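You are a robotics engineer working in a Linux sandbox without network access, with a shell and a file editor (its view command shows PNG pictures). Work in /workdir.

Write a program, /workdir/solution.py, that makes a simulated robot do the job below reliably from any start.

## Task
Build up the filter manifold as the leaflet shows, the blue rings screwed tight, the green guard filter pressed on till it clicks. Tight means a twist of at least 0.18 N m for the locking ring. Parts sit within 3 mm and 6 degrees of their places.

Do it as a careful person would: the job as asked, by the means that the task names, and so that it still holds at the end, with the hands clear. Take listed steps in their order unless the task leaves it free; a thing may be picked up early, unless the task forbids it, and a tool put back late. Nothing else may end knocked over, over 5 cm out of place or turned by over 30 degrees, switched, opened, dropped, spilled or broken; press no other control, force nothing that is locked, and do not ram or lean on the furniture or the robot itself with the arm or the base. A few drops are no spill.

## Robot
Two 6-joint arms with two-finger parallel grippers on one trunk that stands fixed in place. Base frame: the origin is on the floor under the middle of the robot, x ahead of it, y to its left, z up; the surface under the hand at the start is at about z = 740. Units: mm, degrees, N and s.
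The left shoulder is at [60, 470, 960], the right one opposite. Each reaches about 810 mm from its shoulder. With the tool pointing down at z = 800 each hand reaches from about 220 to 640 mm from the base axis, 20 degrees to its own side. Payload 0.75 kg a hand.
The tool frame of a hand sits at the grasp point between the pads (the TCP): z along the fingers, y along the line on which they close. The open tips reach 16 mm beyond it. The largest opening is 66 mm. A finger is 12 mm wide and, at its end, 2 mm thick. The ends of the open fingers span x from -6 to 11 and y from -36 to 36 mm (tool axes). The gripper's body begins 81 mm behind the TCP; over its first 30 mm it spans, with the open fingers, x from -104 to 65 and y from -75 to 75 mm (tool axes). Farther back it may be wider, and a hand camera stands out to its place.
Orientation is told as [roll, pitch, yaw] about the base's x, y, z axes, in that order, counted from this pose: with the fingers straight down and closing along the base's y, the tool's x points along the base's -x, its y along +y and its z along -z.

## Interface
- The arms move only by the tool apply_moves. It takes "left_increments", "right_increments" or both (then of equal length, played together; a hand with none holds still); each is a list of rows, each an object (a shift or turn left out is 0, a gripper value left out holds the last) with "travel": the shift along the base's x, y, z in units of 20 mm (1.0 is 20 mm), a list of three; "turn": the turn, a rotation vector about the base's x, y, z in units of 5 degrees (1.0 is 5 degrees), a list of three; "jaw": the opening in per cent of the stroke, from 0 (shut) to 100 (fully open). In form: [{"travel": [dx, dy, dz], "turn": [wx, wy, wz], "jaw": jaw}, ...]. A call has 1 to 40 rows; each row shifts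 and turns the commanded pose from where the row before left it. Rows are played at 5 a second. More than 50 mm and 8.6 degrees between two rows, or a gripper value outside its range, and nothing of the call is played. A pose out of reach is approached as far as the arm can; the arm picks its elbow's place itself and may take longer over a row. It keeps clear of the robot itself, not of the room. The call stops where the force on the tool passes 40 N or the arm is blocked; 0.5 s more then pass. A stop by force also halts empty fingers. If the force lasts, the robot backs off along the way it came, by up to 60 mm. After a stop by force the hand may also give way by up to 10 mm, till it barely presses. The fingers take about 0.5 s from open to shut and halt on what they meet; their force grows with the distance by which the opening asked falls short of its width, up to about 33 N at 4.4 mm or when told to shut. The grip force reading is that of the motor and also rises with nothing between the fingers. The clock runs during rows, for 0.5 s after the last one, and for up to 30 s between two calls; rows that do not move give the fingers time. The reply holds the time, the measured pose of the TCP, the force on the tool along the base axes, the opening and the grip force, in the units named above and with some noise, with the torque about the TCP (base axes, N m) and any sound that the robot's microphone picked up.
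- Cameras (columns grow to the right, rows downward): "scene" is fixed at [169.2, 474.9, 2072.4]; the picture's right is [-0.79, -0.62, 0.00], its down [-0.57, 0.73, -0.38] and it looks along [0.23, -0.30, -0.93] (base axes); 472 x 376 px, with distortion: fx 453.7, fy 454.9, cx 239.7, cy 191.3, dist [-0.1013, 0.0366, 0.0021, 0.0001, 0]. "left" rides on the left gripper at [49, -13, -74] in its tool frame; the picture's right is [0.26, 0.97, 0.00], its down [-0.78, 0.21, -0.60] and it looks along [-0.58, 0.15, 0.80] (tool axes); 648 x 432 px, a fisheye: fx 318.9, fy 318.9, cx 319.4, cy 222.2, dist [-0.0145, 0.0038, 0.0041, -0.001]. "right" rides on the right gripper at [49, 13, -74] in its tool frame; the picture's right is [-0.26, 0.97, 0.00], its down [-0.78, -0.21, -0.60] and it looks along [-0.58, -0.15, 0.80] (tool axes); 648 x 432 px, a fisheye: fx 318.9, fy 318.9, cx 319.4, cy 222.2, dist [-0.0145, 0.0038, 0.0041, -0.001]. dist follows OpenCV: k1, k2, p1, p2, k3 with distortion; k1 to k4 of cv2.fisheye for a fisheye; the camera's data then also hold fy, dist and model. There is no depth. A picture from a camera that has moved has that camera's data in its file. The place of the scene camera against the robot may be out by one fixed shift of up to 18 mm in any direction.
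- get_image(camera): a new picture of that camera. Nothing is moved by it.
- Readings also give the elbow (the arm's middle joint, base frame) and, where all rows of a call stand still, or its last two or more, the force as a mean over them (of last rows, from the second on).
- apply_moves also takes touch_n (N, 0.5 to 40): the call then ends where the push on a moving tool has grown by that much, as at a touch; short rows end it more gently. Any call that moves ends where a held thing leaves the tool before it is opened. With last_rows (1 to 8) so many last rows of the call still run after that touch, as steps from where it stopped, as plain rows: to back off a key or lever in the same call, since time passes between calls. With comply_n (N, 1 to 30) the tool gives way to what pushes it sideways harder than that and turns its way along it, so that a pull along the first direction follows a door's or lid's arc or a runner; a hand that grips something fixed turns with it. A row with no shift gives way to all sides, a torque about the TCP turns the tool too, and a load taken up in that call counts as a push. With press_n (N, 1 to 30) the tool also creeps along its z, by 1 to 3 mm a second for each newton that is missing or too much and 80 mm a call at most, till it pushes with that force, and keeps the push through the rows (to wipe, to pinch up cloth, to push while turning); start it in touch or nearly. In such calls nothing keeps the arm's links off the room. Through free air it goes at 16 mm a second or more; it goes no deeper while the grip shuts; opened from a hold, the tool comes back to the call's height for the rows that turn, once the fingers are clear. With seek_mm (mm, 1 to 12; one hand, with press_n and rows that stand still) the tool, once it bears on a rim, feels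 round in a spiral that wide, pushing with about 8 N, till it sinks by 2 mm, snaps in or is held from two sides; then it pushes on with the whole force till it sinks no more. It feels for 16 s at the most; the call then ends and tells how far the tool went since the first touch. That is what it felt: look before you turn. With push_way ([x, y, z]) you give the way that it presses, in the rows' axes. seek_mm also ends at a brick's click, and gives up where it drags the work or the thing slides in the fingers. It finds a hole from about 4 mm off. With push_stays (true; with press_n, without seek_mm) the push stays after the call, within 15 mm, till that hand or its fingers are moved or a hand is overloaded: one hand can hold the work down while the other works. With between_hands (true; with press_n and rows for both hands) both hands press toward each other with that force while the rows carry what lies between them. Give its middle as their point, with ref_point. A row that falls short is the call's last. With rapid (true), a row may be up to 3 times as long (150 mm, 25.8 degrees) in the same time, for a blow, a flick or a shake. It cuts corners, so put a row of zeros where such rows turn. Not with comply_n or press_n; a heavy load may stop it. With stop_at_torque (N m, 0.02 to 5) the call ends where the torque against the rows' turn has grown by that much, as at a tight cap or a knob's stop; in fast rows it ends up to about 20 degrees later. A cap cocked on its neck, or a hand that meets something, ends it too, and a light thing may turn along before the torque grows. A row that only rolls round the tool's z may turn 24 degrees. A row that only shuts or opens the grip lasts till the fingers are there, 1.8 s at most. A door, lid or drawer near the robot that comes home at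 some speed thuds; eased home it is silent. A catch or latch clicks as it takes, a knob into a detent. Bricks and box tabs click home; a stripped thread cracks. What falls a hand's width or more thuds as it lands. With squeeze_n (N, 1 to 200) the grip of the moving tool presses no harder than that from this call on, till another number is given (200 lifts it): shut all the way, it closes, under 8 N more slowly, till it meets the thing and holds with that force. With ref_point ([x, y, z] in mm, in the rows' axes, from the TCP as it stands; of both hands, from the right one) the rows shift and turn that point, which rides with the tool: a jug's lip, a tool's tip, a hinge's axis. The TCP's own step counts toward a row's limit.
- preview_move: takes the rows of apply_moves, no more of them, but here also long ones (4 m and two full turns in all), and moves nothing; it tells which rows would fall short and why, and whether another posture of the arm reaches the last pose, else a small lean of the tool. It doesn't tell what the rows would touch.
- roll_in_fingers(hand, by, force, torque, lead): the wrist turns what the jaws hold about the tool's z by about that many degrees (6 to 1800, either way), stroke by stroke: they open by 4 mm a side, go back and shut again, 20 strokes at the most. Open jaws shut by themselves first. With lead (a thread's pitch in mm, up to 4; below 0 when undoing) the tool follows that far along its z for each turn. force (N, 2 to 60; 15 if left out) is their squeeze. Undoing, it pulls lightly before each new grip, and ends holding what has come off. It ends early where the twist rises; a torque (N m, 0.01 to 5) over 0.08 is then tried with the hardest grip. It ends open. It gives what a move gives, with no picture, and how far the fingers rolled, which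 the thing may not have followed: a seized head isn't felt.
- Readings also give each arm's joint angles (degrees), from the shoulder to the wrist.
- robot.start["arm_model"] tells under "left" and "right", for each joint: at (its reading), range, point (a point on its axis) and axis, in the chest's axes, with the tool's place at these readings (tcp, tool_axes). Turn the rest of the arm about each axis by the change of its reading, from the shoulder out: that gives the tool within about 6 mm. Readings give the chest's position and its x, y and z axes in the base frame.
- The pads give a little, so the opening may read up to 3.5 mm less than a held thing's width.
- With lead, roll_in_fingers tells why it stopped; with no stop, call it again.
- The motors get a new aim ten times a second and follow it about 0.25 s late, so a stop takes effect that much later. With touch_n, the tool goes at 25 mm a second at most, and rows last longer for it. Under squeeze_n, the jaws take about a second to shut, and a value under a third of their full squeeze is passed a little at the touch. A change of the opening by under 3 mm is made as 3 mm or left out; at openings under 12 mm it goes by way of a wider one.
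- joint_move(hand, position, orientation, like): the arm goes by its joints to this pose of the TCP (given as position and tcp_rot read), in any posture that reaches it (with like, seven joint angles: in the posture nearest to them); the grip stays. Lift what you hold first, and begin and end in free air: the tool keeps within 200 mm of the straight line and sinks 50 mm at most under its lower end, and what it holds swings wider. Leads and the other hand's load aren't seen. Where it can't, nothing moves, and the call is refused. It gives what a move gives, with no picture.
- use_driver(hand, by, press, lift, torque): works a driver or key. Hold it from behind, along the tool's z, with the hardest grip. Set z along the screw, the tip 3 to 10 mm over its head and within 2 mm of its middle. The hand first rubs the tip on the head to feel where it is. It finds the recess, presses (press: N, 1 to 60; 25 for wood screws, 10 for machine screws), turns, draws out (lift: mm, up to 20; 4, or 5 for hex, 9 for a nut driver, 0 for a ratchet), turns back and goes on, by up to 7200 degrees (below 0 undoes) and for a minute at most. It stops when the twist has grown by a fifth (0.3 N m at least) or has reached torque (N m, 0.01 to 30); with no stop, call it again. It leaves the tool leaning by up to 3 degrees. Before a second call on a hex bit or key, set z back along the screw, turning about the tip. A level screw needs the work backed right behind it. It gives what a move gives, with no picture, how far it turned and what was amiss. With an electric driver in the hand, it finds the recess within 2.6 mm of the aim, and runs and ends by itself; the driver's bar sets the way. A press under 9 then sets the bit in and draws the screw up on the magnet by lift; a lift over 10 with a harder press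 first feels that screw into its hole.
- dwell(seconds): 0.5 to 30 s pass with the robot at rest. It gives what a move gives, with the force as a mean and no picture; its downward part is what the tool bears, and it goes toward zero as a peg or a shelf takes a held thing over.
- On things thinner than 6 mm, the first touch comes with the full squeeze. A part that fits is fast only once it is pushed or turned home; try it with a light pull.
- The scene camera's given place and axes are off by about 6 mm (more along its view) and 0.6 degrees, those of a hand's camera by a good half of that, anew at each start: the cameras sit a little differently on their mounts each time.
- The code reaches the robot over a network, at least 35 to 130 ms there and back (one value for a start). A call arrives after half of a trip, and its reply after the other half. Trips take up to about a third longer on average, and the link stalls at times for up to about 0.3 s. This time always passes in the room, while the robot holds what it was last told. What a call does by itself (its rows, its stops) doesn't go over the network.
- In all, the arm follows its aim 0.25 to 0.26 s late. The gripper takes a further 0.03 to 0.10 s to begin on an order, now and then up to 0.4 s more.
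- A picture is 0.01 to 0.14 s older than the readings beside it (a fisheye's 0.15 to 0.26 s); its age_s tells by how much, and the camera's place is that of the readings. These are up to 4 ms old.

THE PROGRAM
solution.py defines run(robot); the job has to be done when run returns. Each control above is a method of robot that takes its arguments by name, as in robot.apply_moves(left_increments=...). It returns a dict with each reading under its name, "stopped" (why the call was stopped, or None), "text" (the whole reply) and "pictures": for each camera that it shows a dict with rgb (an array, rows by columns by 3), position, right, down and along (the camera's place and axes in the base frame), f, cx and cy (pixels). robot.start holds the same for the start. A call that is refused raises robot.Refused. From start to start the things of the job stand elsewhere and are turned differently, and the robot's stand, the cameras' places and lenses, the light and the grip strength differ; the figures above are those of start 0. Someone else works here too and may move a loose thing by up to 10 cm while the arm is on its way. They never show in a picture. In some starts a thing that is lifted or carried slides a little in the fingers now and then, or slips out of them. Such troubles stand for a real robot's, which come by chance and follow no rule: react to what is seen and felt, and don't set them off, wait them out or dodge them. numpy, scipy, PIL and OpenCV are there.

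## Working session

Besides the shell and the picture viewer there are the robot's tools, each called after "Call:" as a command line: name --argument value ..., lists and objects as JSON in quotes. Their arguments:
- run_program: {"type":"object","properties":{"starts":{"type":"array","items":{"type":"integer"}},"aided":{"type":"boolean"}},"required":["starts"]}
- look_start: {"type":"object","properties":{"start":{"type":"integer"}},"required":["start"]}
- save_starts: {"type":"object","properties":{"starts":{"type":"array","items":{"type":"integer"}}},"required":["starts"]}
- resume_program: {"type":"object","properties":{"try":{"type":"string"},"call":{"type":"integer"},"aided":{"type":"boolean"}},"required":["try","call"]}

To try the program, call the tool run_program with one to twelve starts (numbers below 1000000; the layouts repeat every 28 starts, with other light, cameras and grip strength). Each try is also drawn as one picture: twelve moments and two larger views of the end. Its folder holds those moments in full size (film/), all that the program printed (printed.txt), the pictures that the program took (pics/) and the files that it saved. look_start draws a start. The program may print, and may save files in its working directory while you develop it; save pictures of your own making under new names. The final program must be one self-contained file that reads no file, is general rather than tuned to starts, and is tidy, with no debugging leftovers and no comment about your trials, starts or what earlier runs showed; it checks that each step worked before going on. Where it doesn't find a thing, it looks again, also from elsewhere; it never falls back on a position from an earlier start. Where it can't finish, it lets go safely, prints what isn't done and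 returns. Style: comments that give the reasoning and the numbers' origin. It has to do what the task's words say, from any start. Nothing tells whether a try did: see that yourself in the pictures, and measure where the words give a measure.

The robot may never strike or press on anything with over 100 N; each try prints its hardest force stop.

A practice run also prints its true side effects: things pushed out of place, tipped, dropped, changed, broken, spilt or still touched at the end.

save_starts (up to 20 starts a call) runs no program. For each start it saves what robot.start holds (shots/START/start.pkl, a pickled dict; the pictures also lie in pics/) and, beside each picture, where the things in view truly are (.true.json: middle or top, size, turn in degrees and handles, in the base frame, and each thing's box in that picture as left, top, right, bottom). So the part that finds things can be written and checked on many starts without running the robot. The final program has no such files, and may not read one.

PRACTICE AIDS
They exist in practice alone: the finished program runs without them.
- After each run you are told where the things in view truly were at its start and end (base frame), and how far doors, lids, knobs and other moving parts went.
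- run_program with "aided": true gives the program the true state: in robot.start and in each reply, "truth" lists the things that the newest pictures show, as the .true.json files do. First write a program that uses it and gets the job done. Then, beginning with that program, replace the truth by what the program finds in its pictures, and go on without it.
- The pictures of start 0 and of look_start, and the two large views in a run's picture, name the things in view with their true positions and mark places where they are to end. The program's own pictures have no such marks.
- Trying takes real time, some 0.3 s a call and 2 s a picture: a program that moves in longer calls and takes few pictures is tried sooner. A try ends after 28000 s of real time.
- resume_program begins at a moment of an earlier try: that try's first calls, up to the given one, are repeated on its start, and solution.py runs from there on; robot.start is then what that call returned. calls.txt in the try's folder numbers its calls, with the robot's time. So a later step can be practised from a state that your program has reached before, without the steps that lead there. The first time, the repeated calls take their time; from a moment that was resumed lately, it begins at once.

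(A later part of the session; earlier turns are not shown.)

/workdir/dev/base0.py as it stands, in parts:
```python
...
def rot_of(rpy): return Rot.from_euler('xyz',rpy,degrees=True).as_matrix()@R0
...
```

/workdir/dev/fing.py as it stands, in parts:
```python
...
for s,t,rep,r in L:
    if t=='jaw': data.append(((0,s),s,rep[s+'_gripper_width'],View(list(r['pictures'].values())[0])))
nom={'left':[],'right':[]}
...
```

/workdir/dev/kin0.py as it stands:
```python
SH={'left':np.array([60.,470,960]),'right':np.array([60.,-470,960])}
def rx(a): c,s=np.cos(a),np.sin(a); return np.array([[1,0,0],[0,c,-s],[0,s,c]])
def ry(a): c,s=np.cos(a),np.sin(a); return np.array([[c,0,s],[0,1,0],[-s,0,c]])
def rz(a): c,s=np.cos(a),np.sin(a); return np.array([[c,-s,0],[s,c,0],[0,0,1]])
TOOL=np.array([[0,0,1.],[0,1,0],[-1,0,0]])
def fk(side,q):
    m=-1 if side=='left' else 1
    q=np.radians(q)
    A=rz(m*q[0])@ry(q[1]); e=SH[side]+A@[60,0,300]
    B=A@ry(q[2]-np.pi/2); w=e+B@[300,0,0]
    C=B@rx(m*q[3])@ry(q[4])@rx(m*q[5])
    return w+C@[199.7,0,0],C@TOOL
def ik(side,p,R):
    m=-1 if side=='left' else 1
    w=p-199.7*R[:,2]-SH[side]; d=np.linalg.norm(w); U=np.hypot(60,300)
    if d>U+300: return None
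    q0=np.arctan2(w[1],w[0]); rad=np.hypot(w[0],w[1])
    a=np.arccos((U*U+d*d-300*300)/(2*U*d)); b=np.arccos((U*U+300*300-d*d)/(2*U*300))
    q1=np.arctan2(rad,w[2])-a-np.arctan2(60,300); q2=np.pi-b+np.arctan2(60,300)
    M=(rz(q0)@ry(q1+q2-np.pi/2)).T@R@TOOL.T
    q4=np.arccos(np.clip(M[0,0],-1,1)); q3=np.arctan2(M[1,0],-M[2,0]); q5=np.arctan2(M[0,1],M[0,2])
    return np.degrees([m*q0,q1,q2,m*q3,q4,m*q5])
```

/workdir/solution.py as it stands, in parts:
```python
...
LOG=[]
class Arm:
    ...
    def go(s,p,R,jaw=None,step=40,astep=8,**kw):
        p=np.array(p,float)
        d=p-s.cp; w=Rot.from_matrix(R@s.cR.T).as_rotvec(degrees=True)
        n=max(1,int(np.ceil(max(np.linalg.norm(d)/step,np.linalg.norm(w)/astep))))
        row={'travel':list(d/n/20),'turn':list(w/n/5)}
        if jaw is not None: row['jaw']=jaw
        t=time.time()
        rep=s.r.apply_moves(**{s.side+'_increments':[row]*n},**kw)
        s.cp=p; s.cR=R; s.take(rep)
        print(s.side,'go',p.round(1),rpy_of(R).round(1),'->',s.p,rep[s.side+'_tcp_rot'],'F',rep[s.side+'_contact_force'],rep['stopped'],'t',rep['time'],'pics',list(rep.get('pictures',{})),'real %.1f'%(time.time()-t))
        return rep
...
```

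```bash
cd /workdir; cat > /tmp/m.py <<'E'
exec(open('/workdir/dev/base0.py').read()); exec(open('/workdir/dev/kin0.py').read())
np.set_printoptions(precision=2,suppress=True,linewidth=200)
L=pickle.load(open('runs/009_start0/log.pkl','rb')); s='left'
for tag,rep,cp,cR in L:
    p=np.array(rep[s+'_position']); R=rot_of(rep[s+'_tcp_rot']); qc=ik(s,cp,cR); q=ik(s,p,R)
    print(tag,rep['time'],cp,p,rep[s+'_tcp_rot'],'lag',qc-q)
E
python3 /tmp/m.py
```

```text
s 2.8 [450. 474. 900.] [447.2 473.1 906.4] [-0.5, -0.2, 0.1] lag [ 0.13  1.13 -0.28 -0.56 -0.66  0.29]
y 3.5 [450.  474.3 900. ] [447.4 473.6 905.5] [-0.6, -0.2, 0.0] lag [ 0.21  1.02 -0.31 -0.68 -0.52  0.52]
y 4.3 [450.  474.6 900. ] [447.4 473.6 905.4] [-0.6, -0.2, 0.0] lag [ 0.17  1.01 -0.32 -0.68 -0.51  0.48]
y 5.1 [450.  474.9 900. ] [447.4 473.6 905.4] [-0.6, -0.2, 0.0] lag [ 0.12  1.01 -0.32 -0.68 -0.51  0.43]
y 5.9 [450.  475.2 900. ] [447.5 473.5 904.2] [-0.6, -0.1, 0.0] lag [ 0.06  0.84 -0.32 -0.68 -0.43  0.37]
y 6.6 [450.  475.5 900. ] [447.5 473.8 904.2] [-0.6, -0.1, 0.0] lag [ 0.06  0.84 -0.32 -0.68 -0.43  0.37]
y 7.4 [450.  475.8 900. ] [447.7 475.  904.1] [-0.6, -0.1, 0.0] lag [ 0.2   0.79 -0.28 -0.68 -0.43  0.51]
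y 8.2 [450.  476.1 900. ] [447.9 475.5 904.1] [-0.6, -0.2, 0.0] lag [ 0.23  0.82 -0.31 -0.68 -0.32  0.54]
y 9.0 [450.  476.4 900. ] [447.9 475.9 903.8] [-0.6, -0.2, 0.0] lag [ 0.24  0.79 -0.34 -0.68 -0.27  0.56]
y 9.8 [450.  476.7 900. ] [448.  475.9 903.8] [-0.6, -0.2, 0.0] lag [ 0.2   0.77 -0.31 -0.68 -0.27  0.51]
y 10.5 [450. 477. 900.] [448.  476.1 902.7] [-0.6, 0.0, 0.0] lag [ 0.18  0.56 -0.24 -0.68 -0.33  0.49]
y 11.3 [450.  477.3 900. ] [448.1 476.2 902.7] [-0.6, 0.0, 0.0] lag [ 0.15  0.55 -0.22 -0.68 -0.34  0.46]
y 12.1 [450.  477.6 900. ] [448.3 476.7 902.7] [-0.6, -0.1, 0.0] lag [ 0.18  0.57 -0.26 -0.68 -0.23  0.5 ]
y 12.8 [450.  477.9 900. ] [448.3 476.7 902.7] [-0.6, -0.1, 0.0] lag [ 0.14  0.57 -0.26 -0.68 -0.23  0.45]
y 13.6 [450.  478.2 900. ] [448.5 476.8 902.8] [-0.6, -0.1, 0.0] lag [ 0.11  0.55 -0.2  -0.68 -0.26  0.42]
y 14.4 [450.  478.5 900. ] [448.5 477.2 902.8] [-0.6, -0.1, 0.0] lag [ 0.12  0.55 -0.2  -0.68 -0.26  0.44]
y 15.2 [450.  478.8 900. ] [448.4 477.5 902.9] [-0.6, -0.1, 0.0] lag [ 0.12  0.57 -0.21 -0.68 -0.27  0.44]
y 15.9 [450.  479.1 900. ] [448.4 477.5 902.9] [-0.6, -0.1, 0.0] lag [ 0.08  0.57 -0.22 -0.68 -0.27  0.39]
y 16.7 [450.  479.4 900. ] [448.4 477.5 902.9] [-0.6, -0.1, 0.0] lag [ 0.04  0.57 -0.22 -0.68 -0.27  0.35]
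y 17.5 [450.  479.7 900. ] [448.4 477.8 902.9] [-0.6, -0.1, 0.0] lag [ 0.04  0.57 -0.22 -0.68 -0.27  0.35]
y 18.2 [450. 480. 900.] [448.3 478.4 902.9] [-0.6, -0.1, 0.0] lag [ 0.08  0.59 -0.24 -0.68 -0.27  0.39]
y 19.0 [450.  480.3 900. ] [448.3 478.9 902.8] [-0.6, -0.1, 0.0] lag [ 0.11  0.58 -0.25 -0.68 -0.25  0.42]
y 19.8 [450.  480.6 900. ] [448.3 480.  902.8] [-0.6, 0.0, 0.1] lag [ 0.23  0.52 -0.16 -0.68 -0.38  0.44]
y 20.6 [450.  480.9 900. ] [448.3 480.  902.7] [-0.6, 0.0, 0.1] lag [ 0.18  0.51 -0.17 -0.68 -0.36  0.39]
y 21.3 [450.  481.2 900. ] [448.2 480.  902.7] [-0.6, 0.0, 0.1] lag [ 0.14  0.53 -0.2  -0.68 -0.35  0.35]
y 22.1 [450.  481.5 900. ] [448.2 480.  902.6] [-0.6, 0.0, 0.1] lag [ 0.1   0.52 -0.21 -0.68 -0.33  0.31]
y 22.9 [450.  481.8 900. ] [448.2 480.1 902.6] [-0.6, 0.0, 0.1] lag [ 0.07  0.52 -0.21 -0.68 -0.33  0.28]
y 23.6 [450.  482.1 900. ] [448.2 481.8 902.4] [-0.6, 0.0, 0.1] lag [ 0.27  0.5  -0.21 -0.68 -0.31  0.48]
y 24.4 [450.  482.4 900. ] [448.3 481.9 902.4] [-0.6, 0.0, 0.1] lag [ 0.24  0.48 -0.19 -0.68 -0.31  0.45]
y 25.3 [450.  482.7 900. ] [448.3 481.9 902.5] [-0.6, 0.0, 0.1] lag [ 0.2   0.49 -0.18 -0.68 -0.33  0.41]
y 26.1 [450. 483. 900.] [448.3 481.9 902.5] [-0.6, 0.0, 0.1] lag [ 0.15  0.49 -0.19 -0.68 -0.33  0.37]
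0 26.9 [450. 483. 900.] [448.3 481.9 902.5] [-0.6, 0.0, 0.1] lag [ 0.15  0.49 -0.19 -0.68 -0.33  0.37]
0 27.6 [450. 483. 900.] [448.3 481.9 902.5] [-0.6, 0.0, 0.1] lag [ 0.15  0.49 -0.19 -0.68 -0.33  0.37]
0 28.4 [450. 483. 900.] [448.3 481.9 902.5] [-0.6, 0.0, 0.1] lag [ 0.15  0.49 -0.19 -0.68 -0.33  0.37]
0 29.2 [450. 483. 900.] [448.4 481.9 902.5] [-0.6, 0.0, 0.1] lag [ 0.15  0.48 -0.16 -0.68 -0.34  0.37]
0 29.9 [450. 483. 900.] [448.4 482.  902.5] [-0.6, 0.0, 0.1] lag [ 0.17  0.48 -0.16 -0.68 -0.34  0.38]
0 30.7 [450. 483. 900.] [448.4 482.  902.5] [-0.6, 0.0, 0.1] lag [ 0.17  0.48 -0.16 -0.68 -0.34  0.38]
0 31.5 [450. 483. 900.] [448.4 482.  902.5] [-0.6, 0.0, 0.1] lag [ 0.17  0.48 -0.16 -0.68 -0.34  0.38]
0 32.3 [450. 483. 900.] [448.4 482.  902.6] [-0.6, 0.0, 0.1] lag [ 0.17  0.49 -0.15 -0.68 -0.35  0.38]
0 33.0 [450. 483. 900.] [448.4 482.  902.6] [-0.6, 0.0, 0.1] lag [ 0.17  0.49 -0.15 -0.68 -0.35  0.38]
0 33.8 [450. 483. 900.] [448.4 482.  902.6] [-0.6, 0.0, 0.1] lag [ 0.17  0.49 -0.15 -0.68 -0.35  0.38]
y5 35.4 [450. 484. 900.] [448.3 483.7 902.6] [-0.6, 0.0, 0.1] lag [ 0.27  0.5  -0.17 -0.68 -0.35  0.48]
y5 37.0 [450. 485. 900.] [448.2 484.6 902.6] [-0.6, 0.0, 0.1] lag [ 0.26  0.51 -0.19 -0.68 -0.35  0.47]
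y5 38.5 [450. 486. 900.] [448.2 485.6 902.4] [-0.6, 0.0, 0.1] lag [ 0.26  0.5  -0.21 -0.68 -0.31  0.47]
y5 40.1 [450. 487. 900.] [448.1 485.7 902.4] [-0.6, 0.0, 0.1] lag [ 0.13  0.52 -0.24 -0.68 -0.3   0.34]
y5 41.7 [450. 488. 900.] [448.1 487.3 902.2] [-0.6, 0.0, 0.1] lag [ 0.22  0.5  -0.25 -0.68 -0.27  0.43]
y5 43.2 [450. 489. 900.] [447.9 488.9 902.4] [-0.6, 0.0, 0.1] lag [ 0.31  0.54 -0.28 -0.68 -0.3   0.52]
y5 44.8 [450. 490. 900.] [447.7 489.2 902.4] [-0.7, 0.1, 0.0] lag [ 0.26  0.52 -0.24 -0.78 -0.41  0.61]
y5 46.4 [450. 491. 900.] [447.8 490.6 902.3] [-0.7, 0.1, 0.1] lag [ 0.31  0.49 -0.22 -0.78 -0.41  0.57]
y5 48.0 [450. 492. 900.] [447.8 490.6 902.3] [-0.7, 0.1, 0.1] lag [ 0.17  0.5  -0.24 -0.78 -0.4   0.43]
y5 49.5 [450. 493. 900.] [447.8 491.7 902.2] [-0.7, 0.1, 0.0] lag [ 0.18  0.49 -0.24 -0.78 -0.39  0.54]
y5 51.1 [450. 494. 900.] [447.9 492.  902.2] [-0.7, 0.1, 0.1] lag [ 0.08  0.48 -0.23 -0.78 -0.39  0.34]
y5 52.7 [450. 495. 900.] [447.9 492.9 902.4] [-0.7, 0.1, 0.1] lag [ 0.07  0.49 -0.21 -0.78 -0.43  0.32]
y5 54.2 [450. 496. 900.] [448.  494.  902.3] [-0.7, 0.0, 0.1] lag [ 0.08  0.53 -0.28 -0.79 -0.3   0.35]
y5 55.8 [450. 497. 900.] [447.8 496.1 902.6] [-0.7, 0.0, 0.1] lag [ 0.25  0.57 -0.28 -0.79 -0.34  0.51]
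y5 57.4 [450. 498. 900.] [447.8 496.1 902.6] [-0.7, 0.0, 0.1] lag [ 0.1   0.58 -0.3  -0.79 -0.34  0.36]
yt 58.1 [450. 497. 900.] [447.8 496.1 902.6] [-0.7, 0.0, 0.1] lag [ 0.25  0.57 -0.28 -0.79 -0.34  0.51]
yt 58.9 [450. 496. 900.] [447.8 496.  902.6] [-0.7, 0.0, 0.1] lag [ 0.38  0.56 -0.27 -0.79 -0.35  0.64]
yt 59.7 [450. 495. 900.] [447.8 495.8 902.6] [-0.7, 0.0, 0.1] lag [ 0.5   0.55 -0.25 -0.79 -0.35  0.76]
yt 60.5 [450. 494. 900.] [447.9 493.9 902.4] [-0.7, 0.1, 0.1] lag [ 0.36  0.47 -0.18 -0.78 -0.44  0.62]
yt 61.3 [450. 493. 900.] [448.  493.6 902.4] [-0.7, 0.1, 0.1] lag [ 0.46  0.45 -0.15 -0.78 -0.45  0.72]
yt 62.0 [450. 492. 900.] [447.9 491.7 902.2] [-0.7, 0.1, 0.0] lag [ 0.33  0.46 -0.2  -0.78 -0.4   0.69]
yt 62.8 [450. 491. 900.] [447.9 491.7 902.2] [-0.7, 0.1, 0.1] lag [ 0.48  0.45 -0.19 -0.78 -0.4   0.73]
yt 63.6 [450. 490. 900.] [448.1 490.8 902.2] [-0.7, 0.1, 0.1] lag [ 0.49  0.42 -0.14 -0.78 -0.42  0.75]
yt 64.3 [450. 489. 900.] [448.  489.8 902.3] [-0.7, 0.1, 0.1] lag [ 0.49  0.45 -0.16 -0.78 -0.43  0.75]
yt 65.1 [450. 488. 900.] [447.9 488.2 902.1] [-0.7, 0.1, 0.0] lag [ 0.4   0.45 -0.21 -0.78 -0.38  0.76]
yt 65.9 [450. 487. 900.] [448.4 486.4 902.2] [-0.7, 0.1, 0.0] lag [ 0.28  0.38 -0.09 -0.78 -0.43  0.64]
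yt 66.7 [450. 486. 900.] [448.4 486.3 902.2] [-0.7, 0.1, 0.1] lag [ 0.41  0.38 -0.08 -0.78 -0.43  0.67]
yt 67.4 [450. 485. 900.] [448.2 484.7 902.3] [-0.7, 0.1, 0.1] lag [ 0.32  0.43 -0.13 -0.78 -0.43  0.58]
yt 68.2 [450. 484. 900.] [448.4 483.8 902.4] [-0.7, 0.1, 0.1] lag [ 0.34  0.4  -0.07 -0.78 -0.46  0.6 ]
yt 69.0 [450. 483. 900.] [448.4 483.8 902.3] [-0.7, 0.1, 0.1] lag [ 0.48  0.39 -0.07 -0.78 -0.44  0.74]
roll 69.7 [450. 483. 900.] [448.4 483.8 902.3] [-0.7, 0.1, 0.1] lag [ 0.48  0.39 -0.07 -0.78 -0.44  0.89]
roll 70.5 [450. 483. 900.] [448.3 483.8 902.3] [-0.7, 0.1, 0.1] lag [ 0.48  0.4  -0.1  -0.78 -0.43  1.04]
roll 71.3 [450. 483. 900.] [448.1 482.7 902.2] [-0.6, 0.1, 0.6] lag [ 0.27  0.44 -0.17 -0.67 -0.38  0.43]
roll 72.1 [450. 483. 900.] [448.4 481.8 902.1] [-0.6, 0.1, 0.6] lag [ 0.14  0.39 -0.12 -0.67 -0.39  0.45]
roll 72.9 [450. 483. 900.] [448.3 481.8 902. ] [-0.6, 0.1, 0.6] lag [ 0.14  0.4  -0.15 -0.67 -0.36  0.6 ]
roll 73.8 [450. 483. 900.] [448.3 482.  902. ] [-0.5, 0.1, 0.9] lag [ 0.12  0.4  -0.15 -0.56 -0.35  0.37]
roll 74.5 [450. 483. 900.] [448.2 482.2 902. ] [-0.5, 0.1, 1.1] lag [ 0.15  0.41 -0.18 -0.56 -0.35  0.36]
roll 75.3 [450. 483. 900.] [448.2 482.2 902. ] [-0.5, 0.1, 1.1] lag [ 0.15  0.41 -0.18 -0.56 -0.35  0.51]
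roll 76.1 [450. 483. 900.] [448.3 482.2 902. ] [-0.5, 0.1, 1.0] lag [ 0.15  0.4  -0.15 -0.56 -0.35  0.75]
roll 77.0 [450. 483. 900.] [448.2 482.8 902. ] [-0.9, 0.1, 1.5] lag [ 0.44  0.41 -0.17 -1.01 -0.35  0.91]
roll 77.7 [450. 483. 900.] [448.1 483.1 901.9] [-0.8, 0.1, 1.5] lag [ 0.43  0.42 -0.2  -0.9  -0.33  1.  ]
roll 78.5 [450. 483. 900.] [448.1 483.2 901.9] [-0.7, 0.1, 2.0] lag [ 0.4   0.42 -0.21 -0.79 -0.32  0.56]
roll 79.3 [450. 483. 900.] [448.  483.2 901.9] [-0.7, 0.1, 2.0] lag [ 0.4   0.44 -0.23 -0.79 -0.31  0.71]
roll 80.0 [450. 483. 900.] [448.  483.1 901.8] [-0.7, 0.1, 2.0] lag [ 0.38  0.43 -0.24 -0.79 -0.29  0.85]
roll 80.8 [450. 483. 900.] [448.  483.1 901.8] [-0.7, 0.1, 2.0] lag [ 0.38  0.43 -0.24 -0.79 -0.29  1.  ]
roll 81.6 [450. 483. 900.] [448.  482.3 901.8] [-0.6, 0.1, 2.5] lag [ 0.22  0.44 -0.25 -0.68 -0.28  0.43]
roll 82.4 [450. 483. 900.] [448.3 482.3 901.8] [-0.6, 0.0, 2.5] lag [ 0.21  0.45 -0.27 -0.68 -0.18  0.58]
roll 83.1 [450. 483. 900.] [448.3 482.3 901.7] [-0.6, 0.0, 2.5] lag [ 0.21  0.44 -0.28 -0.68 -0.16  0.73]
roll 83.9 [450. 483. 900.] [448.3 482.5 901.7] [-0.5, 0.0, 3.0] lag [ 0.19  0.44 -0.28 -0.56 -0.15  0.3 ]
roll 84.7 [450. 483. 900.] [448.3 482.5 901.6] [-0.5, 0.0, 3.0] lag [ 0.19  0.43 -0.29 -0.56 -0.14  0.45]
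x 85.5 [450.6 483.  900. ] [448.3 482.4 901.6] [-0.5, 0.0, 3.0] lag [ 0.18  0.53 -0.43 -0.56 -0.09  0.44]
x 86.2 [451.2 483.  900. ] [448.3 482.4 901.6] [-0.5, 0.0, 3.0] lag [ 0.18  0.63 -0.58 -0.56 -0.04  0.44]
x 87.0 [451.8 483.  900. ] [448.4 482.4 901.7] [-0.5, 0.0, 3.0] lag [ 0.19  0.72 -0.69 -0.56 -0.02  0.45]
x 87.8 [452.4 483.  900. ] [448.5 482.4 901.7] [-0.5, 0.0, 3.0] lag [ 0.19  0.8  -0.82 -0.56  0.02  0.45]
x 88.5 [453. 483. 900.] [448.6 482.4 901.7] [-0.5, 0.0, 3.0] lag [ 0.19  0.89 -0.94 -0.56  0.06  0.45]
x 89.3 [453.6 483.  900. ] [450.7 482.8 902.6] [-0.5, -0.2, 3.0] lag [ 0.24  0.83 -0.66 -0.56  0.04  0.5 ]
x 90.1 [454.2 483.  900. ] [450.9 482.8 902.6] [-0.5, -0.2, 3.0] lag [ 0.24  0.89 -0.76 -0.56  0.07  0.5 ]
x 90.9 [454.8 483.  900. ] [451.7 482.4 902.6] [-0.5, -0.2, 3.0] lag [ 0.18  0.86 -0.72 -0.56  0.06  0.44]
x 91.6 [455.4 483.  900. ] [453.2 482.4 902.8] [-0.5, -0.2, 3.0] lag [ 0.18  0.73 -0.48 -0.56 -0.04  0.43]
x 92.4 [456. 483. 900.] [453.5 482.4 902.8] [-0.5, -0.2, 3.0] lag [ 0.18  0.78 -0.55 -0.56 -0.02  0.43]
x 93.2 [456.6 483.  900. ] [454.1 482.5 902.7] [-0.5, -0.1, 3.0] lag [ 0.19  0.71 -0.48 -0.56 -0.13  0.45]
x 94.0 [457.2 483.  900. ] [454.2 482.4 902.7] [-0.5, -0.1, 3.0] lag [ 0.18  0.8  -0.6  -0.56 -0.09  0.43]
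x 94.7 [457.8 483.  900. ] [454.3 482.4 902.8] [-0.5, -0.2, 3.0] lag [ 0.18  0.95 -0.8  -0.56  0.06  0.44]
x 95.5 [458.4 483.  900. ] [455.1 482.3 902.7] [-0.5, -0.1, 3.0] lag [ 0.17  0.85 -0.68 -0.56 -0.06  0.42]
x 96.3 [459. 483. 900.] [455.6 482.4 903.4] [-0.5, -0.1, 3.0] lag [ 0.18  0.92 -0.64 -0.56 -0.17  0.43]
x 97.0 [459.6 483.  900. ] [456.1 482.4 903.1] [-0.5, -0.1, 3.0] lag [ 0.18  0.91 -0.7  -0.56 -0.11  0.43]
x 97.8 [460.2 483.  900. ] [456.6 482.5 903.6] [-0.5, -0.1, 3.0] lag [ 0.2   0.97 -0.68 -0.56 -0.19  0.45]
x 98.6 [460.8 483.  900. ] [457.  482.5 903.1] [-0.5, 0.0, 3.0] lag [ 0.2   0.9  -0.69 -0.56 -0.21  0.45]
x 99.4 [461.4 483.  900. ] [457.3 482.3 903.2] [-0.5, 0.0, 3.0] lag [ 0.17  0.96 -0.75 -0.56 -0.2   0.42]
x 100.1 [462. 483. 900.] [458.6 482.6 903.1] [-0.5, -0.1, 3.0] lag [ 0.21  0.89 -0.68 -0.56 -0.11  0.46]
x 100.9 [462.6 483.  900. ] [458.7 482.6 903.1] [-0.5, -0.1, 3.0] lag [ 0.21  0.98 -0.8  -0.56 -0.07  0.46]
x 101.7 [463.2 483.  900. ] [459.3 482.5 903.2] [-0.5, -0.1, 3.0] lag [ 0.2   0.99 -0.79 -0.56 -0.09  0.44]
x 102.4 [463.8 483.  900. ] [459.5 482.5 903.3] [-0.5, -0.1, 3.0] lag [ 0.2   1.06 -0.89 -0.56 -0.07  0.45]
x 103.2 [464.4 483.  900. ] [460.9 482.7 904. ] [-0.5, -0.1, 3.0] lag [ 0.22  0.98 -0.62 -0.56 -0.25  0.47]
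x 104.0 [465. 483. 900.] [461.5 482.6 903.9] [-0.5, -0.1, 3.0] lag [ 0.21  0.98 -0.64 -0.56 -0.23  0.45]
z 104.8 [465. 483. 899.] [461.5 482.5 903.2] [-0.5, 0.0, 3.0] lag [ 0.19  0.94 -0.52 -0.56 -0.41  0.44]
z 105.5 [465. 483. 898.] [462.  482.5 902.7] [-0.5, -0.1, 3.0] lag [ 0.19  0.96 -0.45 -0.56 -0.41  0.44]
z 106.3 [465. 483. 897.] [462.1 482.4 901.7] [-0.5, 0.0, 3.0] lag [ 0.18  0.89 -0.34 -0.56 -0.55  0.43]
z 107.1 [465. 483. 896.] [462.6 482.5 901.2] [-0.5, -0.1, 3.0] lag [ 0.19  0.91 -0.26 -0.56 -0.54  0.44]
z 107.8 [465. 483. 895.] [463.  482.4 899.3] [-0.5, 0.0, 3.0] lag [ 0.17  0.71 -0.15 -0.56 -0.55  0.42]
z 108.6 [465. 483. 894.] [463.8 482.7 899.3] [-0.5, -0.3, 3.0] lag [ 0.21  0.83 -0.13 -0.56 -0.4   0.46]
z 109.4 [465. 483. 893.] [464.8 482.6 897.9] [-0.5, -0.4, 3.0] lag [ 0.19  0.69 -0.   -0.56 -0.28  0.44]
z 110.2 [465. 483. 892.] [464.8 482.6 897.5] [-0.5, -0.4, 3.0] lag [ 0.19  0.75  0.05 -0.56 -0.39  0.44]
z 110.9 [465. 483. 891.] [464.7 482.7 897.3] [-0.5, -0.4, 3.0] lag [ 0.2   0.83  0.09 -0.56 -0.51  0.46]
z 111.7 [465. 483. 890.] [464.8 482.6 896.5] [-0.5, -0.5, 3.0] lag [ 0.19  0.9   0.04 -0.56 -0.42  0.45]
z 112.5 [465. 483. 889.] [464.7 482.6 895.5] [-0.5, -0.5, 3.0] lag [ 0.19  0.91  0.01 -0.56 -0.41  0.45]
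z 113.2 [465. 483. 888.] [464.7 482.3 893.8] [-0.5, -0.5, 3.0] lag [ 0.14  0.86 -0.06 -0.56 -0.29  0.41]
z 114.0 [465. 483. 887.] [464.7 482.5 892.9] [-0.5, -0.5, 3.0] lag [ 0.17  0.87 -0.05 -0.56 -0.31  0.44]
z 114.8 [465. 483. 886.] [464.2 482.7 891.7] [-0.5, -0.4, 3.0] lag [ 0.2   0.88 -0.11 -0.56 -0.36  0.47]
z 115.6 [465. 483. 885.] [464.4 482.4 890.9] [-0.5, -0.4, 3.0] lag [ 0.16  0.87 -0.05 -0.56 -0.41  0.43]
z 116.4 [465. 483. 884.] [464.4 482.4 890.6] [-0.5, -0.4, 3.0] lag [ 0.16  0.93  0.01 -0.56 -0.53  0.43]
z 117.2 [465. 483. 883.] [464.7 482.7 889.6] [-0.5, -0.4, 3.0] lag [ 0.2   0.88  0.08 -0.56 -0.55  0.47]
z 117.9 [465. 483. 882.] [464.9 482.5 888.4] [-0.5, -0.4, 3.0] lag [ 0.17  0.83  0.11 -0.56 -0.54  0.45]
z 118.7 [465. 483. 881.] [464.8 482.4 887.7] [-0.5, -0.5, 3.0] lag [ 0.16  0.94  0.01 -0.56 -0.45  0.43]
z 119.5 [465. 483. 880.] [464.2 482.6 885.9] [-0.5, -0.5, 3.0] lag [ 0.19  0.97 -0.2  -0.57 -0.26  0.47]
z 120.2 [465. 483. 879.] [464.1 482.6 885.7] [-0.5, -0.5, 3.0] lag [ 0.19  1.06 -0.17 -0.57 -0.38  0.47]
z 121.0 [465. 483. 878.] [464.3 482.5 883.4] [-0.5, -0.4, 3.0] lag [ 0.18  0.85 -0.14 -0.57 -0.31  0.46]
z 121.8 [465. 483. 877.] [464.4 482.6 882.6] [-0.5, -0.4, 3.0] lag [ 0.19  0.85 -0.1  -0.57 -0.35  0.47]
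z 122.6 [465. 483. 876.] [464.2 482.5 881.4] [-0.5, -0.4, 3.0] lag [ 0.18  0.87 -0.17 -0.57 -0.3   0.46]
z 123.4 [465. 483. 875.] [464.5 482.4 880. ] [-0.5, -0.3, 3.0] lag [ 0.16  0.73 -0.04 -0.57 -0.39  0.45]
```

```bash
cd /workdir; mkdir -p dev/src; cat > dev/src/10_arm.py <<'E'
import itertools

import cv2
import numpy as np
from scipy.spatial import ConvexHull
from scipy.spatial.transform import Rotation

DEG = np.pi / 180
UP = np.array([0.0, 0.0, 1.0])
TABLE = 740.0  # the bench top; the arms are calibrated against it, so it is 740 by definition


class Trouble(Exception):
    """A step did not work; the caller looks again and tries anew."""


# ----------------------------------------------------------------------------- geometry

def unit(v):
    return v / (np.linalg.norm(v, axis=-1, keepdims=True) + 1e-12)


def angle(a, b):
    return np.arccos(np.clip((a * b).sum(-1), -1, 1))


def about(axis, turn):
    """Rotation matrices about x, y or z (0, 1, 2) for any array of angles."""
    turn = np.asarray(turn, float)
    i, j = (axis + 1) % 3, (axis + 2) % 3
    R = np.zeros(turn.shape + (3, 3))
    R[..., axis, axis] = 1
    R[..., i, i] = R[..., j, j] = np.cos(turn)
    R[..., j, i], R[..., i, j] = np.sin(turn), -np.sin(turn)
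    return R


def spin(vector):
    return Rotation.from_rotvec(vector).as_matrix()


def spin_between(R_from, R_to):
    return Rotation.from_matrix(R_to @ np.swapaxes(R_from, -1, -2)).as_rotvec()


def nearest_rotation(M):
    u, _, vt = np.linalg.svd(M)
    return u @ vt


def frame_of(axis):
    """A frame with z along the axis and y level."""
    y = np.cross(UP, axis)
    y = unit(y) if np.linalg.norm(y) > 0.05 else unit(np.cross(axis, [1.0, 0, 0]))
    return np.array([np.cross(y, axis), y, axis]).T


# ----------------------------------------------------------------------------- arms

# Link lengths and joint ranges are those of robot.start["arm_model"]. The joints are waist,
# shoulder, elbow, forearm roll, wrist pitch and wrist roll. The elbow keeps 17 degrees from
# straight and the wrist 14 from straight, where the robot's own controller stalls.
UPPER_ARM, FOREARM, HAND = np.array([60.0, 0, 300]), 300.0, 199.7
LOWEST = np.array([-120, -90, 28, -120, 14, -168]) * DEG
HIGHEST = np.array([120, 66, 170, 120, 121, 168]) * DEG
TOOL_IN_HAND = np.array([[0, 0, 1.0], [0, 1, 0], [-1, 0, 0]])
DOWN = np.diag([-1.0, 1, -1])  # the tool at roll, pitch and yaw 0

# Joint friction, measured by stepping the command: a joint trails it by SLIDING while it
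# moves, and does not start before the command is STICKING ahead.
SLIDING = np.array([0.11, 0.72, 0.38, 0.12, 0.20, 0.10]) * DEG
STICKING = np.array([0.25, 1.00, 0.65, 0.32, 0.42, 0.38]) * DEG

# What the calibration finds for each arm, and the spread to expect of it (mm, rad, rad per N m).
ZERO, SHIFT, LEAN, FLEX = slice(0, 6), slice(6, 9), slice(9, 11), slice(11, 15)
LENS_SHIFT, LENS_TURN = slice(15, 18), slice(18, 21)
ERROR_SPREAD = np.r_[[2.5 * DEG] * 6, [4.0] * 3, [0.5 * DEG] * 2,
                     np.array([0.1, 0.1, 0.3, 0.4]) * DEG, 3.2, 2.0, 3.5, [0.25 * DEG] * 3]


def links(q):
    """Elbow, wrist and TCP (from the shoulder), the tool's axes and the joints' axes."""
    upper = about(2, q[..., 0]) @ about(1, q[..., 1])
    fore = upper @ about(1, q[..., 2] - np.pi / 2)
    rolled = fore @ about(0, q[..., 3])
    hand = rolled @ about(1, q[..., 4]) @ about(0, q[..., 5])
    elbow = upper @ UPPER_ARM
    wrist = elbow + FOREARM * fore[..., 0]
    axes = np.stack([UP + 0 * elbow, upper[..., 1], upper[..., 1], fore[..., 0], rolled[..., 1],
                     hand[..., 0]], -2)
    return elbow, wrist, wrist + HAND * hand[..., 0], hand @ TOOL_IN_HAND, axes


def solve_joints(p, R):
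    """Elbow-up joints for tool poses given from the shoulder; NaN beyond reach."""
    wrist = p - HAND * R[..., 2]
    d, upper = np.linalg.norm(wrist, axis=-1), np.linalg.norm(UPPER_ARM)
    crank = np.arctan2(UPPER_ARM[0], UPPER_ARM[2])
    with np.errstate(invalid="ignore"):
        rise = np.arccos((upper ** 2 + d ** 2 - FOREARM ** 2) / (2 * upper * d))
        bend = np.arccos((upper ** 2 + FOREARM ** 2 - d ** 2) / (2 * upper * FOREARM))
    waist = np.arctan2(wrist[..., 1], wrist[..., 0])
    shoulder = np.arctan2(np.hypot(wrist[..., 0], wrist[..., 1]), wrist[..., 2]) - rise - crank
    elbow = np.pi - bend + crank
    fore = about(2, waist) @ about(1, shoulder + elbow - np.pi / 2)
    M = np.swapaxes(fore, -1, -2) @ R @ TOOL_IN_HAND.T
    return np.stack([waist, shoulder, elbow, np.arctan2(M[..., 1, 0], -M[..., 2, 0]),
                     np.arccos(np.clip(M[..., 0, 0], -1, 1)),
                     np.arctan2(M[..., 0, 1], M[..., 0, 2])], -1)


def weight_torques(q):
    """Rough torques (N m) of the arm's weight on shoulder, elbow, forearm roll and wrist pitch."""
    elbow, wrist, tcp, _, axes = links(q)
    hand = 9.0 * 0.45 * (tcp - wrist)  # about 9 N a link, near its middle
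    fore = hand + 9.0 * 1.5 * (wrist - elbow)
    moments = np.stack([fore + 9.0 * 2.5 * elbow, fore, hand, hand], -2)
    return (np.cross(moments, -UP) * axes[..., 1:5, :]).sum(-1) / 1000


class Arm:
    """One arm. Joint values are always those that the motors read; poses are true ones."""

    def __init__(self, robot, side):
        self.robot, self.side = robot, side
        self.sign = 1 if side == "left" else -1
        self.shoulder = np.array([60.0, 470 * self.sign, 960])
        # The hand camera as the task gives it, with the digits that the pictures' data add.
        self.lens = np.array([48.5, -12.85 * self.sign, -73.7])
        self.lens_axes = nearest_rotation(np.array([[0.2559 * self.sign, 0.9667, 0],
                                                    [-0.7759, 0.2053 * self.sign, -0.5966],
                                                    [-0.5767, 0.1528 * self.sign, 0.8025]]).T)
        self.error = np.zeros(len(ERROR_SPREAD))
        self.lag = np.zeros(6)  # how far the command is thought to be ahead of each joint
        self.read(robot.start)

    def read(self, reply):
        side = self.side
        R = Rotation.from_euler("xyz", reply[side + "_tcp_rot"], degrees=True).as_matrix() @ DOWN
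        self.q = solve_joints(np.array(reply[side + "_position"]) - self.shoulder, R)
        self.width = float(reply[side + "_gripper_width"])
        self.reply = reply
        return reply

    def _base(self, error):
        return self.shoulder + error[SHIFT], spin([*error[LEAN], 0])

    def tool(self, q=None, error=None):
        """True place and axes of the tool."""
        error = self.error if error is None else error
        q = (self.q if q is None else q) + error[ZERO]
        q[..., 1:5] += error[FLEX] * weight_torques(q)
        origin, lean = self._base(error)
        _, _, p, R, _ = links(q)
        return origin + p @ lean.T, lean @ R

    def camera(self, q, error=None):
        error = self.error if error is None else error
        p, R = self.tool(q, error)
        return (p + R @ (self.lens + error[LENS_SHIFT]),
                R @ spin(error[LENS_TURN]) @ self.lens_axes)

    def joints(self, p, R):
        """Joint readings that put the tool truly there; NaN where the arm can't."""
        origin, lean = self._base(self.error)
        q = solve_joints((p - origin) @ lean, lean.T @ R)
        q[..., 1:5] -= self.error[FLEX] * weight_torques(q)
        q -= self.error[ZERO]
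        return np.where(((q >= LOWEST) & (q <= HIGHEST)).all(-1, keepdims=True), q, np.nan)

    def call(self, rows, **options):
        return self.read(self.robot.apply_moves(**{self.side + "_increments": rows}, **options))

    def follow(self, legs, jaw=None, lead=None, **options):
        """Go through (joints, mm per row) legs, the command leading each joint by its friction.

        At the end the lead is taken back, so that no joint creeps on afterwards."""
        start, commands, way = self.q, [self.q + self.lag], np.zeros(6)
        for goal, step in legs:
            _, _, p, R, _ = links(np.linspace(start, goal, 5))
            count = 4 * max(np.linalg.norm(np.diff(p, axis=0), axis=1).max() / step,
                            np.linalg.norm(spin_between(R[:-1], R[1:]), axis=1).max()
                            / (min(step, 18) * 0.36 * DEG))
            way = np.clip((goal - start) / (0.08 * DEG), -1, 1)
            ahead = way * SLIDING if lead is None else lead
            commands += list(np.linspace(start, goal, int(count) + 2)[1:] + ahead)
            start = goal
        commands += [commands[-1]] * HOLD + [start]
        _, _, p, R, _ = links(np.array(commands))
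        rows = [{"travel": (shift / 20).tolist(), "turn": (turn / (5 * DEG)).tolist()}
                for shift, turn in zip(np.diff(p, axis=0), spin_between(R[:-1], R[1:]))]
        if jaw is not None:
            rows[0]["jaw"] = float(np.clip(jaw / 0.66, 0, 100))
        before = self.q
        for first in range(0, len(rows), 40):
            if self.call(rows[first:first + 40], **options)["stopped"]:
                self.lag = np.zeros(6)
                return self.reply["stopped"]
        # A joint that slid has ended SLIDING behind its command, which tells where that is.
        slid = (np.abs(way) > 0.99) & (np.abs(self.q - before) > 0.1 * DEG)
        trust = np.where(np.abs(start - before) > 2 * DEG, 0.9, 0.5) * slid
        self.lag = np.clip((start - self.q) * (1 - trust), -STICKING, STICKING)
        return None


HOLD = 1
E
cat > dev/build.py <<'E'
import sys,glob
parts=sys.argv[1:]
open('/workdir/solution.py','w').write('\n\n'.join(open('/workdir/dev/'+p).read().rstrip('\n')+'\n' for p in parts))
E
cat > dev/t_move.py <<'E'
import pickle,time
def pose(az,tilt,roll=0): return about(2,az*DEG)@about(1,-tilt*DEG)@DOWN@about(2,roll*DEG)
def run(robot):
    global HOLD
    A=Arm(robot,'left'); rng=np.random.default_rng(1); LOG=[]
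    def go(tag,q,step,**kw):
        b=A.q.copy(); l=A.lag.copy(); s=A.follow([(q,step)],**kw); LOG.append((tag,HOLD,b,l,q,A.q.copy(),s))
    for p,az,t in (([480,200,900],-30,0),([500,20,900],-45,25)):
        q0=A.joints(np.array(p,float),pose(az,t)); go('far',q0,40)
        for HOLD in (0,1,3):
            for k in range(8):
                go('big',q0+rng.choice([-1,1],6)*rng.uniform(.3,1.2,6)*DEG,10)
                for j in range(2): go('small',A.q+rng.choice([-1,1],6)*rng.uniform(.1,.45,6)*DEG,10)
    HOLD=1
    for r in (590,596,600,603,605):
        w=unit(np.array([.8,-.5,.15]))*r; R=pose(-32,20); q=solve_joints(w+HAND*R[:,2],R); go('reach',q,10); go('reach',q,10)
    pickle.dump(LOG,open('log.pkl','wb'))
E
python3 dev/build.py src/10_arm.py t_move.py; python3 - <<'E'
exec(open('/workdir/solution.py').read())
import pickle
class Rb: start=pickle.load(open('/workdir/shots/0/start.pkl','rb'))
for s in ('left','right'):
    A=Arm(Rb,s); print(A.q/DEG,Rb.start[s+'_joint angles'],A.tool()[0]); A.error=np.random.randn(21)*ERROR_SPREAD
    print((A.joints(*A.tool())-A.q)/DEG, weight_torques(A.q))
import json,glob
print({e.get('foot_top_z') for f in glob.glob('/workdir/shots/*/pics/000_scene.true.json') for e in (lambda j:j if isinstance(j,list) else j.get('things',[]))(json.load(open(f))) if 'bung' in str(e)} if 0 else open('/workdir/shots/3/pics/000_scene.true.json').read()[:600])
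E
```

```text
[-3.46842995e+01  1.61659158e+01  8.03129875e+01  7.28065297e-02
  8.42987533e+01 -3.44894058e+01] [34.7, 16.3, 0.0, 80.2, 0.0, 84.4, 34.5] [419.1 221.8 997.9]
[-6.36110936e-15 -2.27585780e-03  1.25311800e-03 -1.12909257e-04
  6.76061241e-03 -6.36110936e-15] [ 7.18911152e+00  4.01315759e+00 -1.01611891e-03 -1.09770981e-02]
[51.87287227 15.61268939 69.9142087  -0.12083834 95.27028175 51.66016637] [51.9, 15.7, 0.0, 69.8, 0.0, 95.3, 51.6] [ 328.8 -128.2 1056.5]
[-1.90833281e-14 -2.54500519e-02 -1.00512235e-04  9.08809314e-06
  5.56970825e-03 -2.54444375e-14] [ 7.14324883e+00  4.02641120e+00  1.69336331e-03 -1.12524318e-02]
{"time_s": 0.0, "things": [{"name": "filter head", "centre": [516.0, 269.0, 759.0], "size": [50.0, 50.0, 66.0], "yaw": -47.0, "tilt": 61, "foot_top_z": [714.0, 805.0], "box": [215, 136, 230, 149]}, {"name": "frit disc", "centre": [314.0, 115.0, 757.0], "size": [36.0, 36.0, 6.0], "yaw": -90.0, "tilt": 0, "foot_top_z": [754.0, 760.0], "box": [210, 187, 219, 196]}, {"name": "filter funnel", "centre": [376.0, -296.0, 771.0], "size": [49.0, 49.0, 62.0], "yaw": 91.0, "tilt": 0, "foot_top_z": [740.0, 802.0], "box": [295, 237, 309, 256]}, {"name": "funnel lid", "centre": [473.0, -22.0, 752.0], "size":
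```

Call:
run_program --starts '[0]'

```text
start 0: the program ran to its end; ended at 212 s after 156 calls; force stops 0; side effects: none; picture: runs/010_start0/film.png
truly, at the start (base frame, mm): rubber bung middle [670.0, 311.0, 754.0], turned 127.0 degrees; filter head middle [770.0, 306.0, 773.0], turned -19.0 degrees; frit disc middle [364.0, 165.0, 757.0], turned -90.0 degrees; filter funnel middle [615.0, -9.0, 771.0], turned 128.0 degrees; funnel lid middle [534.0, -273.0, 752.0], turned -50.0 degrees; rubber bung middle [523.0, 434.0, 754.0], turned -124.0 degrees; filter head middle [528.0, 48.0, 773.0], turned 162.0 degrees; frit disc middle [364.0, 95.0, 757.0], turned -90.0 degrees; filter funnel middle [502.0, -143.0, 771.0], turned 122.0 degrees; funnel lid middle [375.0, -168.0, 752.0], turned -68.0 degrees; rubber bung middle [346.0, 271.0, 754.0], turned -153.0 degrees; filter head middle [596.0, 177.0, 779.0], turned -140.0 degrees; frit disc middle [364.0, 25.0, 757.0], turned -90.0 degrees; filter funnel middle [361.0, -78.0, 771.0], turned 122.0 degrees; funnel lid middle [391.0, -267.0, 752.0], turned -102.0 degrees; locking ring middle [430.0, 322.0, 748.0], turned 24.0 degrees
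truly, at the end (base frame, mm): rubber bung middle [670.0, 311.0, 754.0], turned 127.0 degrees; filter head middle [770.0, 306.0, 773.0], turned -19.0 degrees; frit disc middle [364.0, 165.0, 757.0], turned -90.0 degrees; filter funnel middle [615.0, -9.0, 771.0], turned 128.0 degrees; funnel lid middle [534.0, -273.0, 752.0], turned -50.0 degrees; rubber bung middle [523.0, 434.0, 754.0], turned -124.0 degrees; filter head middle [528.0, 48.0, 773.0], turned 162.0 degrees; frit disc middle [364.0, 95.0, 757.0], turned -90.0 degrees; filter funnel middle [502.0, -143.0, 771.0], turned 122.0 degrees; funnel lid middle [375.0, -168.0, 752.0], turned -68.0 degrees; rubber bung middle [346.0, 271.0, 754.0], turned -153.0 degrees; filter head middle [596.0, 177.0, 779.0], turned -140.0 degrees; frit disc middle [364.0, 25.0, 757.0], turned -90.0 degrees; filter funnel middle [361.0, -78.0, 771.0], turned 122.0 degrees; funnel lid middle [391.0, -267.0, 752.0], turned -102.0 degrees; locking ring middle [430.0, 322.0, 748.0], turned 24.0 degrees
```

```bash
cd /workdir; cat > /tmp/m.py <<'E'
exec(open('/workdir/dev/src/10_arm.py').read())
import pickle
np.set_printoptions(precision=2,suppress=True,linewidth=200)
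L=pickle.load(open('runs/010_start0/log.pkl','rb'))
for blk in (L[:73],L[73:146]):
  for tag in ('big','small'):
    for h in (0,1,3):
        X=[e for e in blk if e[0]==tag and e[1]==h]
        E=np.array([(e[5]-e[4])*np.sign(e[4]-e[2]) for e in X])/DEG
        P=np.array([links(e[5])[2]-links(e[4])[2] for e in X])
        print(tag,h,'over mean',E.mean(0),'sd',E.std(0),'xyz rms',np.sqrt((P**2).mean(0)))
for e in L:
    if e[0] in('reach','far'): print(e[0],e[4]/DEG,(e[5]-e[4])/DEG,e[6])
E
python3 /tmp/m.py; ls -la --time-style=full-iso runs/010_start0 runs/009_start0 | head -30
```

```text
big 0 over mean [-0.14 -0.32 -0.09 -0.17  0.06 -0.17] sd [0.11 0.23 0.23 0.15 0.13 0.17] xyz rms [0.98 1.37 2.99]
big 1 over mean [ 0.01 -0.33  0.07 -0.05  0.04  0.09] sd [0.1  0.24 0.18 0.11 0.16 0.14] xyz rms [0.53 1.12 3.28]
big 3 over mean [ 0.05 -0.04  0.2  -0.03  0.01 -0.01] sd [0.07 0.15 0.29 0.11 0.16 0.15] xyz rms [1.27 1.11 2.11]
small 0 over mean [-0.06 -0.27 -0.07 -0.12 -0.03 -0.1 ] sd [0.07 0.11 0.19 0.15 0.21 0.18] xyz rms [0.86 0.86 2.43]
small 1 over mean [-0.05 -0.13  0.22 -0.02 -0.08 -0.01] sd [0.12 0.11 0.18 0.11 0.22 0.18] xyz rms [1.29 0.65 1.8 ]
small 3 over mean [ 0.01 -0.09  0.11  0.01  0.01  0.06] sd [0.13 0.17 0.34 0.14 0.29 0.11] xyz rms [1.15 0.99 1.78]
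big 0 over mean [-0.   -0.3   0.48 -0.09 -0.1   0.03] sd [0.07 0.35 0.28 0.28 0.28 0.23] xyz rms [1.21 1.2  6.22]
big 1 over mean [ 0.08 -0.46  0.43 -0.13 -0.11  0.02] sd [0.06 0.36 0.37 0.15 0.24 0.13] xyz rms [1.18 1.19 3.95]
big 3 over mean [ 0.06 -0.28  0.29  0.08  0.09  0.12] sd [0.1  0.18 0.51 0.17 0.29 0.1 ] xyz rms [1.59 1.49 4.47]
small 0 over mean [-0.   -0.23  0.03 -0.02  0.02 -0.03] sd [0.12 0.16 0.27 0.23 0.25 0.32] xyz rms [0.92 1.05 2.47]
small 1 over mean [ 0.01 -0.24  0.07  0.01  0.01 -0.03] sd [0.12 0.11 0.37 0.16 0.3  0.19] xyz rms [1.21 1.28 2.89]
small 3 over mean [ 0.03 -0.13  0.19 -0.03  0.03 -0.06] sd [0.1  0.19 0.29 0.13 0.29 0.18] xyz rms [1.22 1.07 2.06]
far [-32.74  32.23  73.65   0.    74.12  -2.74] [ 0.31  0.05  0.54 -0.44 -0.    0.24] None
far [-45.74  43.52  57.08   0.39  54.4   -0.9 ] [ 0.06 -0.24  0.5  -0.26 -0.46  0.38] None
reach [-32.01  56.61  37.65   0.    65.73  -0.01] [-0.05  0.21 -0.31 -0.06  0.29 -0.11] None
reach [-32.01  56.61  37.65   0.    65.73  -0.01] [-0.08 -0.05  1.54  0.25 -1.09 -0.18] None
reach [-32.01  59.37  32.1    0.    68.54  -0.01] [-0.08 -0.56 -0.89  0.18  0.65 -0.24] None
reach [-32.01  59.37  32.1    0.    68.54  -0.01] [-0.06  0.17  0.6   0.06 -0.37 -0.18] None
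reach [-32.01  61.7   27.37   0.    70.92  -0.01] [-0.06  0.07 -0.24  0.06  0.07 -0.17] None
reach [-32.01  61.7   27.37   0.    70.92  -0.01] [-0.08 -0.07  0.9   0.07 -0.63 -0.2 ] None
reach [-32.01  64.06  22.61   0.    73.33  -0.01] [-0.09  0.28 -0.92  0.07  0.44 -0.19] None
reach [-32.01  64.06  22.61   0.    73.33  -0.01] [-0.07  0.45  0.39 -0.11 -0.34 -0.22] None
reach [-32.01  66.49  17.7    0.    75.81  -0.01] [-0.08 -0.68 -0.01  0.17  0.19 -0.21] None
reach [-32.01  66.49  17.7    0.    75.81  -0.01] [-0.07  0.47 -1.34 -0.04  0.66 -0.14] None
runs/009_start0:
total 1408
drwxr-xr-x  4 agent agent    4096 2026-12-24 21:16:36.813953392 +0000 .
drwxr-xr-x 10 agent agent    4096 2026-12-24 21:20:46.457942181 +0000 ..
-rw-r--r--  1 agent agent    3178 1970-01-01 00:00:00.000000000 +0000 calls.txt
drwxr-xr-x  2 agent agent    4096 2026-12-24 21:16:36.789953393 +0000 film
-rw-r--r--  1 agent agent 1126998 1970-01-01 00:00:00.000000000 +0000 film.png
-rw-r--r--  1 agent agent  281595 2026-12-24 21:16:28.069953785 +0000 log.pkl
drwxr-xr-x  2 agent agent    4096 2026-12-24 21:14:38.436388157 +0000 pics
-rw-r--r--  1 agent agent     124 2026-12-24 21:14:40.881958599 +0000 printed.txt
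-rw-r--r--  1 agent agent    3488 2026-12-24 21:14:37.843759225 +0000 solution.py

runs/010_start0:
total 1288
drwxr-xr-x  4 agent agent    4096 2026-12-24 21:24:12.373932934 +0000 .
drwxr-xr-x 10 agent agent    4096 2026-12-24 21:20:46.457942181 +0000 ..
-rw-r--r--  1 agent agent    3554 1970-01-01 00:00:00.000000000 +0000 calls.txt
drwxr-xr-x  2 agent agent    4096 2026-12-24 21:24:12.345932935 +0000 film
-rw-r--r--  1 agent agent 1231779 1970-01-01 00:00:00.000000000 +0000 film.png
-rw-r--r--  1 agent agent   49724 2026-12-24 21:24:00.925933448 +0000 log.pkl
drwxr-xr-x  2 agent agent    4096 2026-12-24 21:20:47.032001017 +0000 pics
-rw-r--r--  1 agent agent       0 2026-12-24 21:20:47.015225756 +0000 printed.txt
-rw-r--r--  1 agent agent   10104 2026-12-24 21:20:46.467246158 +0000 solution.py
```

```bash
cd /workdir
cat > dev/t_survey.py <<'E'
import pickle,time
def pose(az,tilt,roll=0): return about(2,az*DEG)@about(1,-tilt*DEG)@DOWN@about(2,roll*DEG)
SURVEY=[(280,430,980,0,-8,0),(440,440,980,0,0,0),(590,410,980,-10,12,0),(560,140,970,-20,22,0),(430,130,970,-25,0,0),(280,130,980,-15,-8,0),
        (430,290,940,-95,15,0),(470,130,920,-42,42,0),(470,150,950,-40,22,-70),(400,260,940,45,15,0)]
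def run(robot):
    global HOLD; HOLD=0
    arms=[Arm(robot,s) for s in ('left','right')]; LOG=[]
    def park(A): A.read(arms[0].reply if A is arms[0] else arms[1].reply); A.follow([(A.joints(np.array([250,520.*A.sign,1040]),DOWN),45)])
    park(arms[1])
    for A in arms:
        for x,y,z,az,t,r in SURVEY:
            A.follow([(A.joints(np.array([x,y*A.sign,z],float),pose(az*A.sign,t,r*A.sign)),45)])
            LOG.append((A.side,A.reply,robot.get_image(camera=A.side)['pictures'][A.side]))
        if A is arms[0]: park(A)
    pickle.dump((robot.start,LOG),open('log.pkl','wb'))
E
python3 dev/build.py src/10_arm.py t_survey.py; python3 - <<'E'
exec(open('/workdir/solution.py').read())
class Rb: start=pickle.load(open('/workdir/shots/0/start.pkl','rb'))
A=Arm(Rb,'left')
for x,y,z,az,t,r in SURVEY+[(250,520,1040,0,0,0)]: print((A.joints(np.array([x,y,z],float),pose(az,t,r))/DEG).round())
E
```

```text
[ -9. -18. 125.  -1.  81.  -9.]
[-5.  6. 98.  0. 76. -5.]
[-6. 28. 67. -1. 74.  4.]
[-35.  37.  55.   6.  67. -17.]
[-43.  30.  63.   0.  86. -18.]
[-55.  14.  87.  -5.  85. -39.]
[-19.  11. 100. -16.  66.  82.]
[-39.  17. 105.  -8.  16.  10.]
[-38.  20.  87.  -1.  51. -67.]
[-39.  10. 102.  16.  67. -90.]
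[ 15. -31. 123.   0.  88.  15.]
```

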